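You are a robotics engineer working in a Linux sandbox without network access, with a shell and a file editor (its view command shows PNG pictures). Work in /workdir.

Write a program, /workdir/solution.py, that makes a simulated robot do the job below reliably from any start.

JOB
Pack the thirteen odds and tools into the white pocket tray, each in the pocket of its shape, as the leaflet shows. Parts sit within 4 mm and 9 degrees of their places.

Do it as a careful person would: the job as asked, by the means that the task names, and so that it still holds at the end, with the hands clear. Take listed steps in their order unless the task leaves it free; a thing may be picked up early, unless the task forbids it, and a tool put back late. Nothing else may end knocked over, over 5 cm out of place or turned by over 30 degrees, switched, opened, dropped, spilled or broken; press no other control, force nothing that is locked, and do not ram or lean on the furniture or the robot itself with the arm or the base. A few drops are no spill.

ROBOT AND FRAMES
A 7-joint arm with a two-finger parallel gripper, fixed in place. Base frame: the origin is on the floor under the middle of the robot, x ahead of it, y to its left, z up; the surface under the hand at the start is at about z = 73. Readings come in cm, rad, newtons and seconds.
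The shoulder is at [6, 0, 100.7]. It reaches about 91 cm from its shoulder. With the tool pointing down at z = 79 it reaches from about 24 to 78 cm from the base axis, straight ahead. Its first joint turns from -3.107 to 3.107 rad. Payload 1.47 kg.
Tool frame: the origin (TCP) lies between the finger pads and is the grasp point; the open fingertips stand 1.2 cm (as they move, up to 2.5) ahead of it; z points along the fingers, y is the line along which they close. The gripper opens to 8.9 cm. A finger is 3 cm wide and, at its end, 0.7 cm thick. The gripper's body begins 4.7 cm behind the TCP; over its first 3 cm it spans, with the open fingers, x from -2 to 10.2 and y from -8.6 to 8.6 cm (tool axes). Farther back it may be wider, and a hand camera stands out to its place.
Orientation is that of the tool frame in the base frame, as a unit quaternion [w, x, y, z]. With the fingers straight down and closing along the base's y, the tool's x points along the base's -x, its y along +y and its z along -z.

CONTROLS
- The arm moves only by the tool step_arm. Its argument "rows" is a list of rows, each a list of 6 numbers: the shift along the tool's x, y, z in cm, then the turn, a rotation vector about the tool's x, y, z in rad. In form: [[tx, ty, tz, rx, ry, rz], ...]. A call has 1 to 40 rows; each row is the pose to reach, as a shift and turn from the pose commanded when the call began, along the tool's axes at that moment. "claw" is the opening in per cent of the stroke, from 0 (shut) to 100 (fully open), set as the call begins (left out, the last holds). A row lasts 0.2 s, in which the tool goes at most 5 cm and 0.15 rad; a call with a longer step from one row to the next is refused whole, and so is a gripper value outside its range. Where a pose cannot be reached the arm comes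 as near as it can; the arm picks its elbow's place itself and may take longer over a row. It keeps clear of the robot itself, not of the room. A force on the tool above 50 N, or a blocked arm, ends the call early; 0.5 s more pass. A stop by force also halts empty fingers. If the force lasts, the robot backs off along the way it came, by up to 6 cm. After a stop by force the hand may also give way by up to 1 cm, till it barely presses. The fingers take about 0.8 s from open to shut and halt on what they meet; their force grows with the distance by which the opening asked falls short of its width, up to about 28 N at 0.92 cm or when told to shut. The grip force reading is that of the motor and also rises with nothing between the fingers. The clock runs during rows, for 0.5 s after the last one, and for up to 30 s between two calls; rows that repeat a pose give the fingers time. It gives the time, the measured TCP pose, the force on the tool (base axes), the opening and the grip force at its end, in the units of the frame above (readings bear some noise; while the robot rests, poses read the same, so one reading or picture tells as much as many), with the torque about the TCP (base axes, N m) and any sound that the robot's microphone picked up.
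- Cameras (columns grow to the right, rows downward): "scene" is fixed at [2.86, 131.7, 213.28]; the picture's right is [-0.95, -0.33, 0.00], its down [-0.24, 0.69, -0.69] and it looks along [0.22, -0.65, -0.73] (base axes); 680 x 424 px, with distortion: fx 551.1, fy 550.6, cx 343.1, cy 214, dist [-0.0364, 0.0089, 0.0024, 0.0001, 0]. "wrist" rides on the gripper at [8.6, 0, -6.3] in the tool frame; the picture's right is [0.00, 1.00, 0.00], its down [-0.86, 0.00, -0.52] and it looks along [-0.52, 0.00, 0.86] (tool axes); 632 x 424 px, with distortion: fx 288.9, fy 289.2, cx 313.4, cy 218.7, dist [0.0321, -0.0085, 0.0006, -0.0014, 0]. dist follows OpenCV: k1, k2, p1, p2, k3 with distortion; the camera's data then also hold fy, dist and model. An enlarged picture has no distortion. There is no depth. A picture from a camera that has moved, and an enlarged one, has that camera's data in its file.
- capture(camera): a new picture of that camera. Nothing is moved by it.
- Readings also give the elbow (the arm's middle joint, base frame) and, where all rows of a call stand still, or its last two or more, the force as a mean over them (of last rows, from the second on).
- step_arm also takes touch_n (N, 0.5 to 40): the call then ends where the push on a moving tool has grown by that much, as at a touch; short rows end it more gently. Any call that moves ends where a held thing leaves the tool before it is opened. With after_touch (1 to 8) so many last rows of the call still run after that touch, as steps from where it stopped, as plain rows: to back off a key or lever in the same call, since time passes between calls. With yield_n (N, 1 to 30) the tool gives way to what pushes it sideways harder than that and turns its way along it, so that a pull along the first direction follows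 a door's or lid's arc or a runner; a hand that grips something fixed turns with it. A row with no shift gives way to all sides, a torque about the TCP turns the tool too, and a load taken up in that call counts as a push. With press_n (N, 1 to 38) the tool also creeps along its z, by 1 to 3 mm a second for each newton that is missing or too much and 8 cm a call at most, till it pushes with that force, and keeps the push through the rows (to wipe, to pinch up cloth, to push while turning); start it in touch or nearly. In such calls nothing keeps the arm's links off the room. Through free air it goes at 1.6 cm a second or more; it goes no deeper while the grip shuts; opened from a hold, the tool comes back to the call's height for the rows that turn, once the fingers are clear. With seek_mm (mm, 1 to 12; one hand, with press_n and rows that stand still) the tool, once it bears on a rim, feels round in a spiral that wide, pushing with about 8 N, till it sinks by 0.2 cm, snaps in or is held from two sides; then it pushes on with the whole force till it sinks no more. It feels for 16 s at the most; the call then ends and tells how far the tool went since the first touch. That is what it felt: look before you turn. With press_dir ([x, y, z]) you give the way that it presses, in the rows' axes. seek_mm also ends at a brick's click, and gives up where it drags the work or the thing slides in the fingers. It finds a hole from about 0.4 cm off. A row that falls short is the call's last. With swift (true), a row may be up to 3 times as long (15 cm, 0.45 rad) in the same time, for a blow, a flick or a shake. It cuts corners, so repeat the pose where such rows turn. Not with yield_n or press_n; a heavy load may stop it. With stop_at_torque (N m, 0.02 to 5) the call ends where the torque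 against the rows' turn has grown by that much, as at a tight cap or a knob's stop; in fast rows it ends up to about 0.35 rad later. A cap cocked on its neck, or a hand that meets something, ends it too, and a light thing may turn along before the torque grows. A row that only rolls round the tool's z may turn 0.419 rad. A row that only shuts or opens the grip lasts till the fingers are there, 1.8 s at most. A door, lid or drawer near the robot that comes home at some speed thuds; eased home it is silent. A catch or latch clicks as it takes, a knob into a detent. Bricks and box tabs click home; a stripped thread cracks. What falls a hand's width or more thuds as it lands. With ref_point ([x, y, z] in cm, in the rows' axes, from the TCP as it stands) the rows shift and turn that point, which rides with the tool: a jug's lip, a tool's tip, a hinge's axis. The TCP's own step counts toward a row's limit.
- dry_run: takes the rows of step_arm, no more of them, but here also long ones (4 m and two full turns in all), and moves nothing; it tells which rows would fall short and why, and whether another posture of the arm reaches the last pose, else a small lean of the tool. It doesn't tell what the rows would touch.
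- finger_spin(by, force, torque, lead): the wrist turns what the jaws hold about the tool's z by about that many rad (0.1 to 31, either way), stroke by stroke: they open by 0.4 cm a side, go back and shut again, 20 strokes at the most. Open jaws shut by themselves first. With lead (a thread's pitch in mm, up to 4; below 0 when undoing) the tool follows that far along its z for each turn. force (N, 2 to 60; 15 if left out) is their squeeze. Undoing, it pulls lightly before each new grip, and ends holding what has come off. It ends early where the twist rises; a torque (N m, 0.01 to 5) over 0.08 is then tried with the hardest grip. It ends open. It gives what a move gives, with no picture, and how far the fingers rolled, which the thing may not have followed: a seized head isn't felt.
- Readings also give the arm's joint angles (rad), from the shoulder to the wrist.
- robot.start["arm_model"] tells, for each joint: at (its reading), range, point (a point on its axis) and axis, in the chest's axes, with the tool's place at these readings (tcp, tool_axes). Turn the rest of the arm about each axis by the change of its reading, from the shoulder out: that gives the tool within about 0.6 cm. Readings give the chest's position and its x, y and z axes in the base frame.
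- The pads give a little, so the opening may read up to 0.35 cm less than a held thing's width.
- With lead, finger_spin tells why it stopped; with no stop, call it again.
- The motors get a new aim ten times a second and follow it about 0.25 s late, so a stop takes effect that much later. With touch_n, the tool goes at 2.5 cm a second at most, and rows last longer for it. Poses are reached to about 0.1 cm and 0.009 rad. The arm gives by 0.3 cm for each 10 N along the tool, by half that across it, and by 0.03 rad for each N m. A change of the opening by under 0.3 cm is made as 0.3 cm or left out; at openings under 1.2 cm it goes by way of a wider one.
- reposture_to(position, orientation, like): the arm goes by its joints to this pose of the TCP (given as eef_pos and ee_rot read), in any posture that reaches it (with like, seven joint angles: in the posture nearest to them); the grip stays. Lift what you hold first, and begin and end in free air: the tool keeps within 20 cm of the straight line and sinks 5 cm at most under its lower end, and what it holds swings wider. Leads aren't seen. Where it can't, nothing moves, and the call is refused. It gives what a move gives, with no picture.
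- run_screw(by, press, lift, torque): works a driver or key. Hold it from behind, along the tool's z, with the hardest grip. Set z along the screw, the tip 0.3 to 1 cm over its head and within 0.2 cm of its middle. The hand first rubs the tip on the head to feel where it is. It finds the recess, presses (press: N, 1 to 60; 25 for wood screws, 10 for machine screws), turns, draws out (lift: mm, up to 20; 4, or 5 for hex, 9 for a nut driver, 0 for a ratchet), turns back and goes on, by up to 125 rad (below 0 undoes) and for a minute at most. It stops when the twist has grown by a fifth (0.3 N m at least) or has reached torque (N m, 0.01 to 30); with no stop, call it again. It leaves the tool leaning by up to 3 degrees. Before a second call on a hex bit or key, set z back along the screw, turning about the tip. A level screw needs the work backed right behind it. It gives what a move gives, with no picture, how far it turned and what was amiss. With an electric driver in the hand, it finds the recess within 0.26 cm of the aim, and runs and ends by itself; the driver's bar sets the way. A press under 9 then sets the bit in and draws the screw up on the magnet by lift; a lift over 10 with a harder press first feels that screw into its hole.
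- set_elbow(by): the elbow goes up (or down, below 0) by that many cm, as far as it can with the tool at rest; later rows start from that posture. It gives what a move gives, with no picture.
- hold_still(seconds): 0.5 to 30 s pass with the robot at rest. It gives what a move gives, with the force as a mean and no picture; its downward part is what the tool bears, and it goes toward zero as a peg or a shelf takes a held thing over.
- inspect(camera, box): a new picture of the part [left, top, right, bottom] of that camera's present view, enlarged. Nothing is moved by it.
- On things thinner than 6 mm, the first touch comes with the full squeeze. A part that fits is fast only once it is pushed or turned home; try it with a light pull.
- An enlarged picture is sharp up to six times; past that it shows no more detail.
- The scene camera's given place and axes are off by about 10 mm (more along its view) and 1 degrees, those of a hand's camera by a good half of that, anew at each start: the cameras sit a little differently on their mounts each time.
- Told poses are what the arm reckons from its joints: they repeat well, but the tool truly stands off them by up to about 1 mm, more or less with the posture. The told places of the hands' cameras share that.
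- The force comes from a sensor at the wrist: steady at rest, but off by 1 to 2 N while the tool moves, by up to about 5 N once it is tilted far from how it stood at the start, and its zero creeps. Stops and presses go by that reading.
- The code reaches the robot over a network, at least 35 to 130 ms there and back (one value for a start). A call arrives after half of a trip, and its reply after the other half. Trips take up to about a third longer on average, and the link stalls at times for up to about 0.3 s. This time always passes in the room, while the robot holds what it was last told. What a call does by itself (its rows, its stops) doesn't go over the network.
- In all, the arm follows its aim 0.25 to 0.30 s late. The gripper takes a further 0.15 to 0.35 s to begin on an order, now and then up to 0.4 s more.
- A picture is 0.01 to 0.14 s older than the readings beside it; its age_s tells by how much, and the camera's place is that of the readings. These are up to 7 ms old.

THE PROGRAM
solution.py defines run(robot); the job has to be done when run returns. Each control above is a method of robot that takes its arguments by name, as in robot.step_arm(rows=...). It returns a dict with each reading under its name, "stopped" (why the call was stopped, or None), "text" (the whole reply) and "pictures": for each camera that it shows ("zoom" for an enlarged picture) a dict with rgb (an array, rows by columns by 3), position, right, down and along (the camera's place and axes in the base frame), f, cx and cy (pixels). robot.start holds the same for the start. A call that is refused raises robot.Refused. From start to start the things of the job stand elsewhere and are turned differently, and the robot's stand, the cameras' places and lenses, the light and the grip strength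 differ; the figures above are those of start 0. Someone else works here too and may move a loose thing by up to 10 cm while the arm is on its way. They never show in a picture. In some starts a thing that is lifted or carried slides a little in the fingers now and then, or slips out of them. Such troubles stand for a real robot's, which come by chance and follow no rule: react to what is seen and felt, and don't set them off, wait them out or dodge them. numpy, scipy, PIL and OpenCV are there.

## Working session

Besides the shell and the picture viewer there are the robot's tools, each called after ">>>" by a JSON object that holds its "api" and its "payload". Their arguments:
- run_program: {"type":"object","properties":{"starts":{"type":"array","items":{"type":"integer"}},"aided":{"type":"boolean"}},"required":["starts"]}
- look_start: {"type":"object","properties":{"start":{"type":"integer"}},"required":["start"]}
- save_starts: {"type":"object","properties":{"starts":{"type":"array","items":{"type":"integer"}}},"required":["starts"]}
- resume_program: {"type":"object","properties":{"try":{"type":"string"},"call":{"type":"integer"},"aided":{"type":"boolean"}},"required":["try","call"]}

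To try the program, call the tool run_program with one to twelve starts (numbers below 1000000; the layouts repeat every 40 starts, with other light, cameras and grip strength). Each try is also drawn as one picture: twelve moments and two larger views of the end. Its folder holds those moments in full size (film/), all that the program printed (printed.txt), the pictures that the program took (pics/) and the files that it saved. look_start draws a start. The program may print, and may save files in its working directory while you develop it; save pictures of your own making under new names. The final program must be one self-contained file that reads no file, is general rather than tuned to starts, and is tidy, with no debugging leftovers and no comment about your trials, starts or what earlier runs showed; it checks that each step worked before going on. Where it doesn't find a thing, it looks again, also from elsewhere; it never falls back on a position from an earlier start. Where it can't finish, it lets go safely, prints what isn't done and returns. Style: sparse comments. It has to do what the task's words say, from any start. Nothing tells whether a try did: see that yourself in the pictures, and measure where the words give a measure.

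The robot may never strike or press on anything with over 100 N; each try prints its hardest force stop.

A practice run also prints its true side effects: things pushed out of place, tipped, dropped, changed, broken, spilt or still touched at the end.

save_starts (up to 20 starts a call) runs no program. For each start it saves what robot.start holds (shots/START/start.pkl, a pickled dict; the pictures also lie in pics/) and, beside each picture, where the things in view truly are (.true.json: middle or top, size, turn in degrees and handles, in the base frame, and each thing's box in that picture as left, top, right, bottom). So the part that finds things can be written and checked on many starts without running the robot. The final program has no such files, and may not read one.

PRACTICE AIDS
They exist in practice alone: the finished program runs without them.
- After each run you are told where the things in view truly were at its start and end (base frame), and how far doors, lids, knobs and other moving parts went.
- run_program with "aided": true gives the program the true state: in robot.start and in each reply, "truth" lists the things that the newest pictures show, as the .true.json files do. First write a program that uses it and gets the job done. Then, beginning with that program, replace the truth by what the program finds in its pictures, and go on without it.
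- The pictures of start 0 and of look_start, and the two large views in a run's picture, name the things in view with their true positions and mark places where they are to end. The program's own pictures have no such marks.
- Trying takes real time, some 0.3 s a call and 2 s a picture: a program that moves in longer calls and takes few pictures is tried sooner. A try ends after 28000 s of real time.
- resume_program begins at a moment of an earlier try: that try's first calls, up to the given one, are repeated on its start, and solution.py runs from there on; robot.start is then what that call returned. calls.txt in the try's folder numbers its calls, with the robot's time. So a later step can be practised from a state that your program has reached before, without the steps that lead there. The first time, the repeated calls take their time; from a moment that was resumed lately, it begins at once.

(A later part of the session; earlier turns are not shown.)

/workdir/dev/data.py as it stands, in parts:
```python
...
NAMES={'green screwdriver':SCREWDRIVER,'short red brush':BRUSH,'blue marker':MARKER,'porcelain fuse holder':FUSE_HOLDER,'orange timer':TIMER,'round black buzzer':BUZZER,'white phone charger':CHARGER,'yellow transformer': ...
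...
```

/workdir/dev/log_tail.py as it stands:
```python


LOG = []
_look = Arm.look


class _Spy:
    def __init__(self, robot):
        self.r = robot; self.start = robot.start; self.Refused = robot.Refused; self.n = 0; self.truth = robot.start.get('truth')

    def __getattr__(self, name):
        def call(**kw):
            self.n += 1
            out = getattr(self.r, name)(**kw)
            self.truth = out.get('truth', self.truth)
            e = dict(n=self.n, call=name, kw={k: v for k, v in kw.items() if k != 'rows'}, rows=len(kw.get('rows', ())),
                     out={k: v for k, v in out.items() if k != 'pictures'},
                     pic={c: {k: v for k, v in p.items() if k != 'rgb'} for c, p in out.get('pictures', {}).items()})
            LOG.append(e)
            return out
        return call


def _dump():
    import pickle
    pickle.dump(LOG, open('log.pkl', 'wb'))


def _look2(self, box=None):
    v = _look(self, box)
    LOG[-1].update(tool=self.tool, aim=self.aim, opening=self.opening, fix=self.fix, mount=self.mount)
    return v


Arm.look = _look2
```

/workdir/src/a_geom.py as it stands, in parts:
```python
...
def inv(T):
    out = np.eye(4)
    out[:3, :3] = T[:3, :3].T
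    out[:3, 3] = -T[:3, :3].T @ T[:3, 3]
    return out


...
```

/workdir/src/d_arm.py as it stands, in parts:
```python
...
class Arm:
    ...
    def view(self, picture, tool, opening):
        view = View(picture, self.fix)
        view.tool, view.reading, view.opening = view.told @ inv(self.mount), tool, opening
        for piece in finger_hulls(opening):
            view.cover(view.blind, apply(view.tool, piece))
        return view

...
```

>>> {"api": "run_program", "payload": {"starts": [0,1,2,5,6,7,15,16,19,21,29,32], "aided": true}}

```text
start 0: the program ran to its end; ended at 34 s after 21 calls; force stops 0; side effects: none; picture: runs/009_start0/film.png
truly, at the start (base frame, cm): white pocket tray middle [45.4, 17.7, 74.1], turned -90.0 degrees; green screwdriver middle [34.0, 39.0, 74.2], turned 176.0 degrees; short red brush middle [49.8, -7.8, 73.9], turned -21.0 degrees; blue marker middle [60.4, 42.8, 74.0], turned 89.0 degrees; porcelain fuse holder middle [35.5, -13.6, 74.2], turned 106.0 degrees; orange timer middle [31.1, -2.7, 74.5], turned -97.0 degrees; round black buzzer middle [64.4, -17.4, 74.0], turned -176.0 degrees; white phone charger middle [52.6, 42.8, 74.4], turned -15.0 degrees; yellow transformer middle [29.6, 6.3, 74.8], turned -19.0 degrees; dark red scent bottle middle [28.1, 34.1, 76.4], turned 7.0 degrees; teal block battery middle [38.8, 55.5, 75.4], turned -29.0 degrees; tall blue capacitor middle [61.7, 30.8, 75.1], turned 82.0 degrees; tall blue capacitor middle [61.9, 0.4, 75.1], turned 2.0 degrees; round silver motor middle [28.3, 48.6, 75.6], turned 2.0 degrees
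truly, at the end (base frame, cm): white pocket tray middle [45.4, 17.7, 74.1], turned -90.0 degrees; green screwdriver middle [34.0, 39.0, 74.2], turned 176.0 degrees; short red brush middle [49.8, -7.8, 73.9], turned -21.0 degrees; blue marker middle [60.4, 42.8, 74.0], turned 89.0 degrees; porcelain fuse holder middle [35.5, -13.6, 74.2], turned 106.0 degrees; orange timer middle [31.1, -2.7, 74.5], turned -97.0 degrees; round black buzzer middle [64.4, -17.4, 74.0], turned -176.0 degrees; white phone charger middle [52.6, 42.8, 74.4], turned -15.0 degrees; yellow transformer middle [29.6, 6.3, 74.8], turned -19.0 degrees; dark red scent bottle middle [28.1, 34.1, 76.4], turned 7.0 degrees; teal block battery middle [38.8, 55.5, 75.4], turned -29.0 degrees; tall blue capacitor middle [61.7, 30.8, 75.1], turned 82.0 degrees; tall blue capacitor middle [61.9, 0.4, 75.1], turned 2.0 degrees; round silver motor middle [28.3, 48.6, 75.6], turned 2.0 degrees; leaflet middle [78.1, 23.8, 86.3], turned -98.0 degrees

start 1: the program ran to its end; ended at 35 s after 21 calls; force stops 0; side effects: none; picture: runs/009_start1/film.png
truly, at the start (base frame, cm): white pocket tray middle [58.4, -20.0, 74.1], turned -178.0 degrees; green screwdriver middle [61.3, 17.4, 74.2], turned 15.0 degrees; short red brush middle [48.8, -54.5, 73.9], turned 86.0 degrees; blue marker middle [67.9, 3.3, 74.0], turned -47.0 degrees; porcelain fuse holder middle [43.8, -44.0, 74.2], turned -172.0 degrees; orange timer middle [63.5, -37.9, 74.5], turned 146.0 degrees; round black buzzer middle [76.5, -44.6, 74.0], turned -165.0 degrees; white phone charger middle [47.8, 14.6, 74.4], turned 78.0 degrees; yellow transformer middle [49.1, -38.3, 74.8], turned 94.0 degrees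; dark red scent bottle middle [50.1, 24.5, 76.4], turned 161.0 degrees; teal block battery middle [51.5, 7.3, 75.4], turned 127.0 degrees; tall blue capacitor middle [46.5, 0.2, 75.1], turned -146.0 degrees; tall blue capacitor middle [51.2, -44.3, 75.1], turned 35.0 degrees; round silver motor middle [53.1, 1.4, 75.6], turned 47.0 degrees
truly, at the end (base frame, cm): white pocket tray middle [58.4, -20.0, 74.1], turned -178.0 degrees; green screwdriver middle [61.3, 17.4, 74.2], turned 15.0 degrees; short red brush middle [48.8, -54.5, 73.9], turned 86.0 degrees; blue marker middle [67.9, 3.3, 74.0], turned -47.0 degrees; porcelain fuse holder middle [43.8, -44.0, 74.2], turned -172.0 degrees; orange timer middle [63.5, -37.9, 74.5], turned 146.0 degrees; round black buzzer middle [76.5, -44.6, 74.0], turned -165.0 degrees; white phone charger middle [47.8, 14.6, 74.4], turned 78.0 degrees; yellow transformer middle [49.1, -38.3, 74.8], turned 94.0 degrees; dark red scent bottle middle [50.1, 24.5, 76.4], turned 161.0 degrees; teal block battery middle [51.5, 7.3, 75.4], turned 127.0 degrees; tall blue capacitor middle [46.5, 0.2, 75.1], turned -146.0 degrees; tall blue capacitor middle [51.2, -44.3, 75.1], turned 35.0 degrees; round silver motor middle [53.1, 1.4, 75.6], turned 47.0 degrees; leaflet middle [90.0, -12.9, 86.3], turned -100.0 degrees

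start 2: the program ran to its end; ended at 35 s after 21 calls; force stops 0; side effects: none; picture: runs/009_start2/film.png
truly, at the start (base frame, cm): white pocket tray middle [45.5, -16.4, 74.1], turned -90.0 degrees; green screwdriver middle [53.9, 18.2, 74.2], turned 18.0 degrees; short red brush middle [35.6, -46.0, 73.9], turned -86.0 degrees; blue marker middle [36.4, 21.7, 74.0], turned 47.0 degrees; porcelain fuse holder middle [60.6, -36.5, 74.2], turned -115.0 degrees; orange timer middle [69.8, -52.6, 74.5], turned -72.0 degrees; round black buzzer middle [63.0, -15.6, 74.0], turned 78.0 degrees; white phone charger middle [28.2, -1.7, 74.4], turned 14.0 degrees; yellow transformer middle [45.0, -39.3, 74.8], turned 138.0 degrees; dark red scent bottle middle [32.8, 10.4, 76.4], turned -173.0 degrees; teal block battery middle [52.6, 9.1, 75.4], turned 2.0 degrees; tall blue capacitor middle [27.1, 20.2, 75.1], turned -71.0 degrees; tall blue capacitor middle [30.5, -20.7, 75.1], turned -121.0 degrees; round silver motor middle [26.6, -15.3, 75.6], turned -102.0 degrees; peg tin middle [52.5, -69.0, 75.0], turned -90.0 degrees
truly, at the end (base frame, cm): white pocket tray middle [45.5, -16.4, 74.1], turned -90.0 degrees; green screwdriver middle [53.9, 18.2, 74.2], turned 18.0 degrees; short red brush middle [35.6, -46.0, 73.9], turned -86.0 degrees; blue marker middle [36.4, 21.7, 74.0], turned 47.0 degrees; porcelain fuse holder middle [60.6, -36.5, 74.2], turned -115.0 degrees; orange timer middle [69.8, -52.6, 74.5], turned -72.0 degrees; round black buzzer middle [63.0, -15.6, 74.0], turned 78.0 degrees; white phone charger middle [28.2, -1.7, 74.4], turned 14.0 degrees; yellow transformer middle [45.0, -39.3, 74.8], turned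 138.0 degrees; dark red scent bottle middle [32.8, 10.4, 76.4], turned -173.0 degrees; teal block battery middle [52.6, 9.1, 75.4], turned 2.0 degrees; tall blue capacitor middle [27.1, 20.2, 75.1], turned -71.0 degrees; tall blue capacitor middle [30.5, -20.7, 75.1], turned -121.0 degrees; round silver motor middle [26.6, -15.3, 75.6], turned -102.0 degrees; leaflet middle [80.1, -20.8, 86.3], turned -85.0 degrees

start 5: the program ran to its end; ended at 38 s after 21 calls; force stops 0; side effects: none; picture: runs/009_start5/film.png
truly, at the start (base frame, cm): white pocket tray middle [52.1, 26.1, 74.1], turned -48.0 degrees; green screwdriver middle [19.1, 46.2, 74.2], turned -139.0 degrees; short red brush middle [73.3, -8.6, 73.9], turned 55.0 degrees; blue marker middle [21.9, 35.7, 74.0], turned 120.0 degrees; porcelain fuse holder middle [71.2, -2.6, 74.2], turned -139.0 degrees; orange timer middle [68.5, 11.6, 74.5], turned 78.0 degrees; round black buzzer middle [84.1, 16.9, 74.0], turned 144.0 degrees; white phone charger middle [35.1, 44.7, 74.4], turned 78.0 degrees; yellow transformer middle [57.9, 0.7, 74.8], turned 55.0 degrees; dark red scent bottle middle [43.7, 48.2, 76.4], turned -48.0 degrees; teal block battery middle [34.7, 56.3, 75.4], turned -140.0 degrees; tall blue capacitor middle [88.7, 6.6, 75.1], turned 179.0 degrees; round silver motor middle [39.4, 12.2, 75.6], turned -66.0 degrees
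truly, at the end (base frame, cm): white pocket tray middle [52.1, 26.1, 74.1], turned -48.0 degrees; green screwdriver middle [19.1, 46.2, 74.2], turned -139.0 degrees; short red brush middle [73.3, -8.6, 73.9], turned 55.0 degrees; blue marker middle [21.9, 35.7, 74.0], turned 120.0 degrees; porcelain fuse holder middle [71.2, -2.6, 74.2], turned -139.0 degrees; orange timer middle [68.5, 11.6, 74.5], turned 78.0 degrees; round black buzzer middle [84.1, 16.9, 74.0], turned 144.0 degrees; white phone charger middle [35.1, 44.7, 74.4], turned 78.0 degrees; yellow transformer middle [57.9, 0.7, 74.8], turned 55.0 degrees; tall blue capacitor middle [27.3, 25.8, 75.1], turned 165.0 degrees; tall blue capacitor middle [88.7, 6.6, 75.1], turned 179.0 degrees; round silver motor middle [39.4, 12.2, 75.6], turned -66.0 degrees; leaflet middle [85.4, 40.8, 86.3], turned -50.0 degrees

start 6: the program ran to its end; ended at 35 s after 21 calls; force stops 0; side effects: none; picture: runs/009_start6/film.png
truly, at the start (base frame, cm): white pocket tray middle [34.9, 38.1, 74.1], turned -48.0 degrees; green screwdriver middle [10.5, 61.8, 74.2], turned -146.0 degrees; short red brush middle [69.9, 34.5, 73.9], turned 180.0 degrees; blue marker middle [46.2, 53.9, 74.0], turned 118.0 degrees; porcelain fuse holder middle [69.3, 20.6, 74.2], turned 40.0 degrees; orange timer middle [84.2, 38.4, 74.5], turned 121.0 degrees; round black buzzer middle [49.7, 15.3, 74.0], turned -69.0 degrees; white phone charger middle [50.2, 61.9, 74.4], turned 73.0 degrees; yellow transformer middle [56.4, 41.8, 74.8], turned 152.0 degrees; dark red scent bottle middle [54.6, 54.4, 76.4], turned -23.0 degrees; teal block battery middle [15.2, 54.2, 75.4], turned 37.0 degrees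; tall blue capacitor middle [33.5, 63.6, 75.1], turned 94.0 degrees; tall blue capacitor middle [63.1, 13.4, 75.1], turned -29.0 degrees; round silver motor middle [8.2, 50.7, 75.6], turned -138.0 degrees
truly, at the end (base frame, cm): white pocket tray middle [34.9, 38.1, 74.1], turned -48.0 degrees; green screwdriver middle [10.5, 61.8, 74.2], turned -146.0 degrees; short red brush middle [69.9, 34.5, 73.9], turned 180.0 degrees; blue marker middle [46.2, 53.9, 74.0], turned 118.0 degrees; porcelain fuse holder middle [69.3, 20.6, 74.2], turned 40.0 degrees; orange timer middle [84.2, 38.4, 74.5], turned 121.0 degrees; round black buzzer middle [49.7, 15.3, 74.0], turned -69.0 degrees; white phone charger middle [50.2, 61.9, 74.4], turned 73.0 degrees; yellow transformer middle [56.4, 41.8, 74.8], turned 152.0 degrees; dark red scent bottle middle [54.6, 54.4, 76.4], turned -23.0 degrees; teal block battery middle [15.2, 54.2, 75.4], turned 37.0 degrees; tall blue capacitor middle [33.5, 63.6, 75.1], turned 94.0 degrees; tall blue capacitor middle [63.1, 13.4, 75.1], turned -29.0 degrees; round silver motor middle [8.2, 50.7, 75.6], turned -138.0 degrees

start 7: the program ran to its end; ended at 35 s after 21 calls; force stops 0; side effects: none; picture: runs/009_start7/film.png
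truly, at the start (base frame, cm): white pocket tray middle [53.0, 41.9, 74.1], turned 125.0 degrees; green screwdriver middle [9.2, 54.6, 74.2], turned -177.0 degrees; short red brush middle [78.1, 21.8, 73.9], turned 95.0 degrees; blue marker middle [39.8, 65.4, 74.0], turned -69.0 degrees; porcelain fuse holder middle [61.9, 9.1, 74.2], turned -142.0 degrees; orange timer middle [38.9, 22.6, 74.5], turned 34.0 degrees; round black buzzer middle [52.1, 7.3, 74.0], turned 36.0 degrees; white phone charger middle [30.6, 52.6, 74.4], turned -94.0 degrees; yellow transformer middle [50.7, 15.4, 74.8], turned 114.0 degrees; dark red scent bottle middle [30.9, 33.8, 76.4], turned 46.0 degrees; teal block battery middle [26.0, 40.8, 75.4], turned 153.0 degrees; tall blue capacitor middle [20.4, 53.0, 75.1], turned 144.0 degrees; tall blue capacitor middle [65.8, 5.9, 75.1], turned 11.0 degrees; round silver motor middle [26.3, 60.7, 75.6], turned -105.0 degrees; stub aerial middle [6.7, 66.1, 76.5], turned -45.0 degrees
truly, at the end (base frame, cm): white pocket tray middle [53.0, 41.9, 74.1], turned 125.0 degrees; short red brush middle [78.1, 21.8, 73.9], turned 95.0 degrees; porcelain fuse holder middle [61.9, 9.1, 74.2], turned -142.0 degrees; orange timer middle [38.9, 22.6, 74.5], turned 34.0 degrees; round black buzzer middle [52.1, 7.3, 74.0], turned 36.0 degrees; white phone charger middle [30.6, 52.6, 74.4], turned -94.0 degrees; yellow transformer middle [50.7, 15.4, 74.8], turned 114.0 degrees; dark red scent bottle middle [30.9, 33.8, 76.4], turned 46.0 degrees; teal block battery middle [26.0, 40.8, 75.4], turned 153.0 degrees; tall blue capacitor middle [65.8, 5.9, 75.1], turned 11.0 degrees; leaflet middle [69.2, 64.0, 86.3], turned -37.0 degrees

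start 15: the program ran to its end; ended at 34 s after 21 calls; force stops 0; side effects: none; picture: runs/009_start15/film.png
truly, at the start (base frame, cm): white pocket tray middle [43.5, 42.1, 74.1], turned -45.0 degrees; green screwdriver middle [24.7, 66.4, 74.2], turned -142.0 degrees; short red brush middle [70.3, 27.5, 73.9], turned 126.0 degrees; blue marker middle [27.3, 35.6, 74.0], turned 140.0 degrees; porcelain fuse holder middle [59.0, 14.4, 74.2], turned -5.0 degrees; orange timer middle [44.2, 16.9, 74.5], turned 26.0 degrees; round black buzzer middle [77.6, 42.7, 74.0], turned -17.0 degrees; white phone charger middle [12.4, 48.1, 74.4], turned -139.0 degrees; yellow transformer middle [54.8, 20.7, 74.8], turned -142.0 degrees; dark red scent bottle middle [65.4, 37.6, 76.4], turned 59.0 degrees; teal block battery middle [11.3, 68.3, 75.4], turned 110.0 degrees; tall blue capacitor middle [22.5, 51.0, 75.1], turned 32.0 degrees; tall blue capacitor middle [60.8, 33.1, 75.1], turned -150.0 degrees; round silver motor middle [16.2, 54.2, 75.6], turned -37.0 degrees
truly, at the end (base frame, cm): white pocket tray middle [43.5, 42.1, 74.1], turned -45.0 degrees; short red brush middle [70.3, 27.5, 73.9], turned 126.0 degrees; blue marker middle [27.3, 35.6, 74.0], turned 140.0 degrees; porcelain fuse holder middle [59.0, 14.4, 74.2], turned -5.0 degrees; orange timer middle [44.2, 16.9, 74.5], turned 26.0 degrees; round black buzzer middle [77.6, 42.7, 74.0], turned -17.0 degrees; white phone charger middle [12.4, 48.1, 74.4], turned -139.0 degrees; yellow transformer middle [54.8, 20.7, 74.8], turned -142.0 degrees; dark red scent bottle middle [65.4, 37.6, 76.4], turned 59.0 degrees; tall blue capacitor middle [22.5, 51.0, 75.1],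 turned 32.0 degrees; tall blue capacitor middle [60.8, 33.1, 75.1], turned -150.0 degrees; round silver motor middle [16.2, 54.2, 75.6], turned -37.0 degrees; leaflet middle [59.4, 69.9, 86.3], turned -38.0 degrees

start 16: the program ran to its end; ended at 34 s after 21 calls; force stops 0; side effects: none; picture: runs/009_start16/film.png
truly, at the start (base frame, cm): white pocket tray middle [42.4, 32.0, 74.1], turned -124.0 degrees; green screwdriver middle [31.9, 62.4, 74.2], turned 17.0 degrees; short red brush middle [85.5, 19.0, 73.9], turned -122.0 degrees; blue marker middle [55.4, 48.4, 74.0], turned 138.0 degrees; porcelain fuse holder middle [68.3, 1.2, 74.2], turned -119.0 degrees; orange timer middle [63.6, 11.6, 74.5], turned -30.0 degrees; round black buzzer middle [66.1, 20.2, 74.0], turned -121.0 degrees; white phone charger middle [26.1, 41.0, 74.4], turned -38.0 degrees; yellow transformer middle [50.1, 8.8, 74.8], turned 7.0 degrees; dark red scent bottle middle [13.8, 52.1, 76.4], turned -110.0 degrees; teal block battery middle [34.3, 49.2, 75.4], turned 115.0 degrees; tall blue capacitor middle [15.2, 41.2, 75.1], turned 114.0 degrees; tall blue capacitor middle [58.3, 15.6, 75.1], turned -36.0 degrees; round silver motor middle [19.4, 34.1, 75.6], turned 83.0 degrees
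truly, at the end (base frame, cm): white pocket tray middle [42.4, 32.0, 74.1], turned -124.0 degrees; green screwdriver middle [31.9, 62.4, 74.2], turned 17.0 degrees; short red brush middle [85.5, 19.0, 73.9], turned -122.0 degrees; blue marker middle [55.4, 48.4, 74.0], turned 138.0 degrees; orange timer middle [63.6, 11.6, 74.5], turned -30.0 degrees; round black buzzer middle [66.1, 20.2, 74.0], turned -121.0 degrees; white phone charger middle [26.1, 41.0, 74.4], turned -38.0 degrees; yellow transformer middle [50.1, 8.8, 74.8], turned 7.0 degrees; dark red scent bottle middle [13.8, 52.1, 76.4], turned -110.0 degrees; teal block battery middle [34.3, 49.2, 75.4], turned 115.0 degrees; tall blue capacitor middle [15.2, 41.2, 75.1], turned 114.0 degrees; tall blue capacitor middle [58.3, 15.6, 75.1], turned -36.0 degrees; round silver motor middle [19.4, 34.1, 75.6], turned 83.0 degrees; leaflet middle [71.2, 54.2, 86.3], turned -51.0 degrees

start 19: the program ran to its end; ended at 37 s after 21 calls; force stops 0; side effects: none; picture: runs/009_start19/film.png
truly, at the start (base frame, cm): white pocket tray middle [44.6, -3.6, 74.1], turned -88.0 degrees; green screwdriver middle [32.9, 31.9, 74.2], turned 49.0 degrees; short red brush middle [34.8, -40.0, 73.9], turned 164.0 degrees; blue marker middle [56.3, 20.9, 74.0], turned 1.0 degrees; porcelain fuse holder middle [35.6, -27.3, 74.2], turned 74.0 degrees; orange timer middle [48.2, -35.1, 74.5], turned 50.0 degrees; round black buzzer middle [64.3, -17.0, 74.0], turned 114.0 degrees; white phone charger middle [35.8, 20.4, 74.4], turned -134.0 degrees; yellow transformer middle [29.2, -13.3, 74.8], turned -179.0 degrees; dark red scent bottle middle [63.2, 5.1, 76.4], turned -47.0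 degrees; teal block battery middle [54.2, 27.8, 75.4], turned -37.0 degrees; tall blue capacitor middle [65.0, 29.7, 75.1], turned 94.0 degrees; tall blue capacitor middle [45.1, -45.6, 75.1], turned -2.0 degrees; round silver motor middle [26.4, -2.1, 75.6], turned -75.0 degrees; leaflet middle [79.8, -6.6, 86.3], turned -87.0 degrees
truly, at the end (base frame, cm): white pocket tray middle [44.6, -3.6, 74.1], turned -88.0 degrees; green screwdriver middle [32.9, 31.9, 74.2], turned 49.0 degrees; short red brush middle [34.8, -40.0, 73.9], turned 164.0 degrees; porcelain fuse holder middle [35.6, -27.3, 74.2], turned 74.0 degrees; orange timer middle [48.2, -35.1, 74.5], turned 50.0 degrees; round black buzzer middle [64.3, -17.0, 74.0], turned 114.0 degrees; white phone charger middle [35.8, 20.4, 74.4], turned -134.0 degrees; yellow transformer middle [29.2, -13.3, 74.8], turned -179.0 degrees; dark red scent bottle middle [63.2, 5.1, 76.4], turned -47.0 degrees; teal block battery middle [54.2, 27.8, 75.4], turned -37.0 degrees; tall blue capacitor middle [45.1, -45.6, 75.1], turned -2.0 degrees; round silver motor middle [26.4, -2.1, 75.6], turned -75.0 degrees; leaflet middle [79.8, -6.6, 86.3], turned -87.0 degrees

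start 21: the program ran to its end; ended at 34 s after 21 calls; force stops 0; side effects: none; picture: runs/009_start21/film.png
truly, at the start (base frame, cm): white pocket tray middle [39.9, 38.4, 74.1], turned -41.0 degrees; green screwdriver middle [20.3, 68.9, 74.2], turned -143.0 degrees; short red brush middle [61.4, 16.2, 73.9], turned -24.0 degrees; blue marker middle [36.3, 64.9, 74.0], turned -50.0 degrees; porcelain fuse holder middle [30.3, 23.3, 74.2], turned -66.0 degrees; orange timer middle [65.2, 30.5, 74.5], turned -26.0 degrees; round black buzzer middle [53.2, 49.0, 74.0], turned -177.0 degrees; white phone charger middle [3.2, 52.7, 74.4], turned -126.0 degrees; yellow transformer middle [51.1, 16.2, 74.8], turned -71.0 degrees; dark red scent bottle middle [36.1, 74.8, 76.4], turned 49.0 degrees; teal block battery middle [12.9, 60.0, 75.4], turned 62.0 degrees; tall blue capacitor middle [21.5, 33.0, 75.1], turned -34.0 degrees; tall blue capacitor middle [59.1, 41.6, 75.1], turned 167.0 degrees; round silver motor middle [16.0, 39.9, 75.6], turned 110.0 degrees; stub aerial middle [-0.4, 66.1, 76.5], turned -45.0 degrees; brass thumb nut middle [-11.0, 68.2, 73.7], turned -45.0 degrees
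truly, at the end (base frame, cm): white pocket tray middle [39.9, 38.4, 74.1], turned -41.0 degrees; short red brush middle [61.4, 16.2, 73.9], turned -24.0 degrees; porcelain fuse holder middle [30.3, 23.3, 74.2], turned -66.0 degrees; orange timer middle [65.2, 30.5, 74.5], turned -26.0 degrees; round black buzzer middle [53.2, 49.0, 74.0], turned -177.0 degrees; white phone charger middle [3.2, 52.7, 74.4], turned -126.0 degrees; yellow transformer middle [51.1, 16.2, 74.8], turned -71.0 degrees; dark red scent bottle middle [36.1, 74.8, 76.4], turned 49.0 degrees; teal block battery middle [12.9, 60.0, 75.4], turned 62.0 degrees; tall blue capacitor middle [21.5, 33.0, 75.1], turned -34.0 degrees; tall blue capacitor middle [59.1, 41.6, 75.1], turned 167.0 degrees; round silver motor middle [16.0, 39.9, 75.6], turned 110.0 degrees; leaflet middle [62.5, 63.7, 86.3], turned -51.0 degrees

start 29: the program ran to its end; ended at 35 s after 21 calls; force stops 0; side effects: none; picture: runs/009_start29/film.png
truly, at the start (base frame, cm): white pocket tray middle [51.0, 27.4, 74.1], turned -42.0 degrees; green screwdriver middle [17.0, 44.9, 74.2], turned -36.0 degrees; short red brush middle [66.3, 4.8, 73.9], turned -148.0 degrees; blue marker middle [30.8, 57.7, 74.0], turned -117.0 degrees; porcelain fuse holder middle [69.0, -4.7, 74.2], turned 49.0 degrees; orange timer middle [72.4, 17.8, 74.5], turned -67.0 degrees; round black buzzer middle [68.3, 32.7, 74.0], turned 54.0 degrees; white phone charger middle [40.5, 13.6, 74.4], turned 25.0 degrees; yellow transformer middle [83.9, 26.4, 74.8], turned -23.0 degrees; dark red scent bottle middle [44.8, 52.0, 76.4], turned -58.0 degrees; teal block battery middle [38.1, 48.4, 75.4], turned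 73.0 degrees; tall blue capacitor middle [62.5, 39.8, 75.1], turned -131.0 degrees; tall blue capacitor middle [52.2, 0.9, 75.1], turned -23.0 degrees; round silver motor middle [57.8, 44.7, 75.6], turned 30.0 degrees
truly, at the end (base frame, cm): white pocket tray middle [51.0, 27.4, 74.1], turned -42.0 degrees; green screwdriver middle [17.0, 44.9, 74.2], turned -36.0 degrees; short red brush middle [66.3, 4.8, 73.9], turned -148.0 degrees; blue marker middle [30.8, 57.7, 74.0], turned -117.0 degrees; porcelain fuse holder middle [69.0, -4.7, 74.2], turned 49.0 degrees; orange timer middle [72.4, 17.8, 74.5], turned -67.0 degrees; round black buzzer middle [68.3, 32.7, 74.0], turned 54.0 degrees; white phone charger middle [40.5, 13.6, 74.4], turned 25.0 degrees; yellow transformer middle [83.9, 26.4, 74.8], turned -23.0 degrees; dark red scent bottle middle [44.8, 52.0, 76.4], turned -58.0 degrees; teal block battery middle [38.1, 48.4, 75.4], turned 73.0 degrees; tall blue capacitor middle [62.5, 39.8, 75.1], turned -131.0 degrees; tall blue capacitor middle [52.2, 0.9, 75.1], turned -23.0 degrees; round silver motor middle [57.8, 44.7, 75.6], turned 30.0 degrees; leaflet middle [67.9, 56.2, 86.3], turned -42.0 degrees

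start 32: the program ran to its end; ended at 35 s after 21 calls; force stops 0; side effects: none; picture: runs/009_start32/film.png
truly, at the start (base frame, cm): white pocket tray middle [48.1, 33.7, 74.1], turned -52.0 degrees; green screwdriver middle [30.5, 63.7, 74.2], turned 66.0 degrees; short red brush middle [82.5, 25.4, 73.9], turned 99.0 degrees; blue marker middle [39.2, 57.3, 74.0], turned -94.0 degrees; porcelain fuse holder middle [69.4, 5.4, 74.2], turned -13.0 degrees; orange timer middle [62.7, 12.8, 74.5], turned -43.0 degrees; round black buzzer middle [54.8, 10.7, 74.0], turned 14.0 degrees; white phone charger middle [14.4, 40.2, 74.4], turned -143.0 degrees; yellow transformer middle [59.2, 3.7, 74.8], turned -103.0 degrees; dark red scent bottle middle [23.8, 42.0, 76.4], turned 75.0 degrees; teal block battery middle [32.2, 26.3, 75.4], turned -62.0 degrees; tall blue capacitor middle [25.3, 52.6, 75.1], turned -93.0 degrees; tall blue capacitor middle [45.4, 9.6, 75.1], turned 46.0 degrees; round silver motor middle [34.2, 18.9, 75.6], turned 96.0 degrees
truly, at the end (base frame, cm): white pocket tray middle [48.1, 33.7, 74.1], turned -52.0 degrees; green screwdriver middle [30.5, 63.7, 74.2], turned 66.0 degrees; short red brush middle [82.5, 25.4, 73.9], turned 99.0 degrees; porcelain fuse holder middle [69.4, 5.4, 74.2], turned -13.0 degrees; orange timer middle [62.7, 12.8, 74.5], turned -43.0 degrees; round black buzzer middle [54.8, 10.7, 74.0], turned 14.0 degrees; white phone charger middle [14.4, 40.2, 74.4], turned -143.0 degrees; yellow transformer middle [59.2, 3.7, 74.8], turned -103.0 degrees; dark red scent bottle middle [23.8, 42.0, 76.4], turned 75.0 degrees; teal block battery middle [32.2, 26.3, 75.4], turned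 -62.0 degrees; tall blue capacitor middle [25.3, 52.6, 75.1], turned -93.0 degrees; tall blue capacitor middle [45.4, 9.6, 75.1], turned 46.0 degrees; round silver motor middle [34.2, 18.9, 75.6], turned 96.0 degrees; leaflet middle [66.6, 59.2, 86.3], turned -54.0 degrees
```

```bash
cd /workdir
cat >> dev/data.py <<'E'
S9=(0,1,2,5,6,7,15,16,19,21,29,32)
def log(run): return pickle.load(open(f'/workdir/runs/{run}/log.pkl','rb'))
def picture(run,e):
    c,p=list(e['pic'].items())[0]
    f=glob.glob(f"/workdir/runs/{run}/pics/{e['n']+1:03d}_*.png")
    return dict(p,rgb=cv2.imread(f[0])[:,:,::-1])
def view_of(run,e,fix=None):
    a=Arm.__new__(Arm);a.mount=e['mount'];a.fix=e['fix'] if fix is None else fix
    return a.view(picture(run,e),e['tool'],e['opening'])
def load(run,fix=None):
    L=log(run);tr={}
    for e in L:
        for t in e['out'].get('truth') or (): tr[(t['name'],round(t['centre'][0]),round(t['centre'][1]))]=t
    return [view_of(run,e,fix) for e in L if 'tool' in e],list(tr.values())
E
ls runs/009_start6/pics | grep png | tr '\n' ' '; cat > dev/t.py <<'E'
from data import *
print([(e['n'],e['call']) for e in log('009_start6')][:8])
import itertools
rows=[]
for s in (6,21):
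    W,tr=load(f'009_start{s}')
    print([t['name'] for t in tr if t['name'] not in NAMES])
    ims=[cv2.resize(w.rgb[:,:,::-1],(379,254),interpolation=cv2.INTER_AREA) for w in W]
    rows+=[np.hstack(ims[:5]),np.hstack(ims[5:])]
cv2.imwrite('dev/a.jpg',np.vstack(rows),[1,88])
for s in S9[:6]:
    M=np.array([np.r_[(inv(w.reading)@w.told)[:3,3],(inv(w.reading)@w.told)[:3,2]] for w in load(f'009_start{s}')[0]]);print(M.mean(0),M.std(0),log(f'009_start{s}')[2]['mount'][:3,3])
E
python dev/t.py
```

```text
000_scene.png 000_wrist.png 004_wrist.png 006_wrist.png 009_wrist.png 011_wrist.png 014_wrist.png 016_wrist.png 019_wrist.png 021_wrist.png 024_wrist.png 026_wrist.png [(1, 'step_arm'), (2, 'set_elbow'), (3, 'capture'), (4, 'step_arm'), (5, 'capture'), (6, 'step_arm'), (7, 'capture'), (8, 'step_arm')]Traceback (most recent call last):
  File "/workdir/dev/t.py", line 6, in <module>
    W,tr=load(f'009_start{s}')
         ~~~~^^^^^^^^^^^^^^^^^
  File "/workdir/dev/data.py", line 44, in load
    return [view_of(run,e,fix) for e in L if 'tool' in e],list(tr.values())
            ~~~~~~~^^^^^^^^^^^
  File "/workdir/dev/data.py", line 39, in view_of
    return a.view(picture(run,e),e['tool'],e['opening'])
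                  ~~~~~~~^^^^^^^
  File "/workdir/dev/data.py", line 36, in picture
    return dict(p,rgb=cv2.imread(f[0])[:,:,::-1])
                                 ~^^^
IndexError: list index out of range
```

View /workdir/dev/a.jpg

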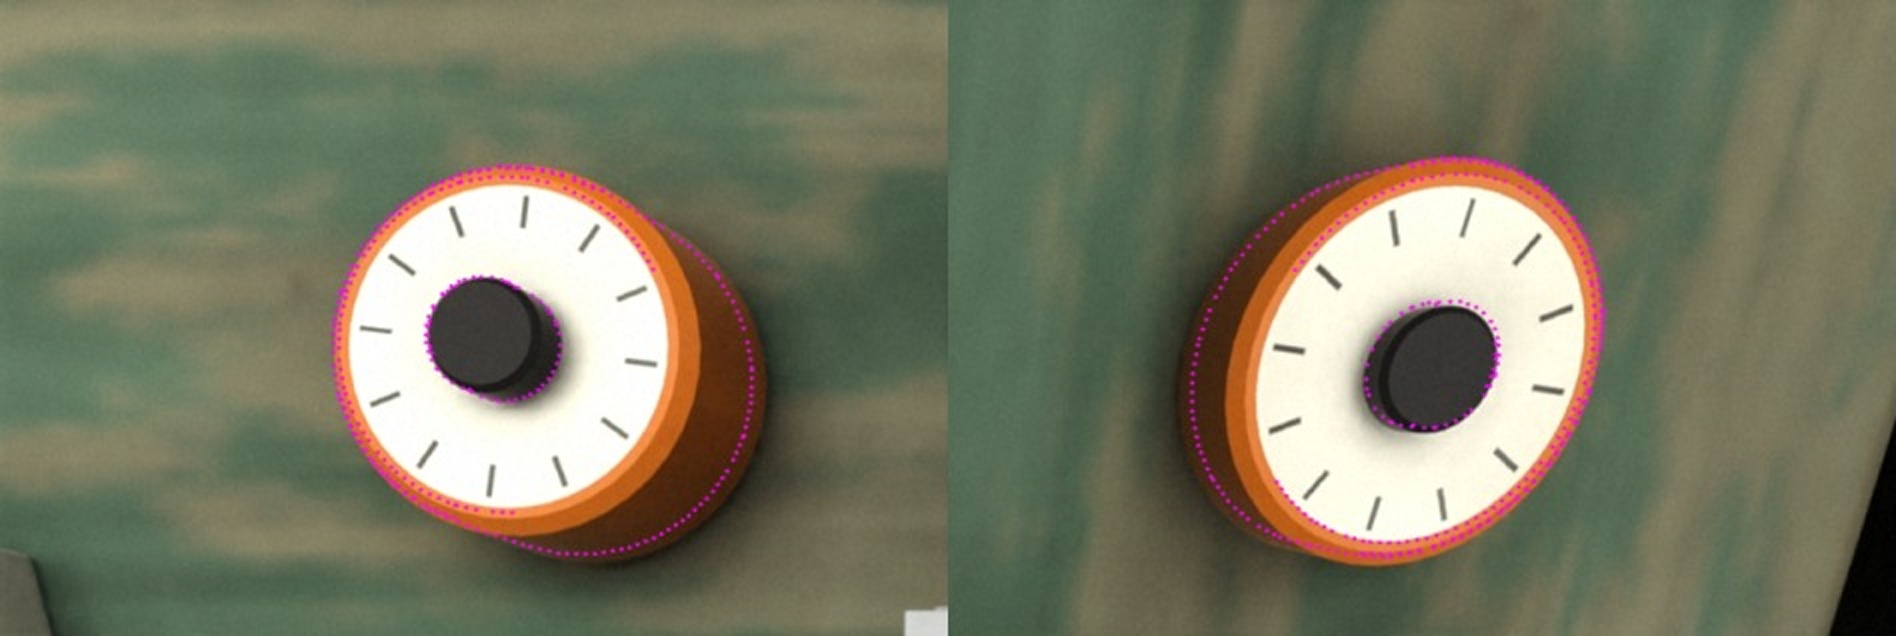

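```bash
cd /workdir && python - <<'E'
s=open('dev/data.py').read()
s=s.replace("def log(run): return pickle.load(open(f'/workdir/runs/{run}/log.pkl','rb'))","""def log(run):
    L=pickle.load(open(f'/workdir/runs/{run}/log.pkl','rb'))
    fs=sorted([f for f in glob.glob(f'/workdir/runs/{run}/pics/*.png') if '/000_' not in f],key=lambda f:int(f.split('/')[-1].split('_')[0]))
    for e,f in zip([e for e in L if e['pic']],fs): e['file']=f
    return L""")
s=s.replace("""    f=glob.glob(f"/workdir/runs/{run}/pics/{e['n']+1:03d}_*.png")\n""","").replace("cv2.imread(f[0])","cv2.imread(e['file'])")
open('dev/data.py','w').write(s)
E
python dev/t.py
```

```text
[(1, 'step_arm'), (2, 'set_elbow'), (3, 'capture'), (4, 'step_arm'), (5, 'capture'), (6, 'step_arm'), (7, 'capture'), (8, 'step_arm')]
['white pocket tray', 'stub aerial', 'radio front shell', 'leaflet']
['white pocket tray', 'stub aerial', 'radio front shell', 'leaflet', 'peg tin']
[ 8.653  0.008 -6.254 -0.516 -0.     0.857] [0.045 0.065 0.029 0.001 0.002 0.001] [ 8.52  0.03 -6.3 ]
[ 8.594 -0.029 -6.293 -0.517 -0.     0.856] [0.045 0.046 0.019 0.001 0.001 0.   ] [ 8.63   0.077 -6.29 ]
[ 8.64  -0.035 -6.27  -0.517 -0.     0.856] [0.043 0.05  0.019 0.001 0.001 0.001] [ 8.57  0.04 -6.28]
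[ 8.626 -0.048 -6.254 -0.517 -0.001  0.856] [0.048 0.059 0.014 0.001 0.001 0.001] [ 8.6   0.07 -6.29]
[ 8.652  0.014 -6.255 -0.516 -0.001  0.856] [0.047 0.063 0.014 0.001 0.001 0.001] [ 8.563  0.053 -6.273]
[ 8.629 -0.031 -6.274 -0.517  0.     0.856] [0.045 0.039 0.014 0.001 0.001 0.001] [ 8.63  0.08 -6.3 ]
```

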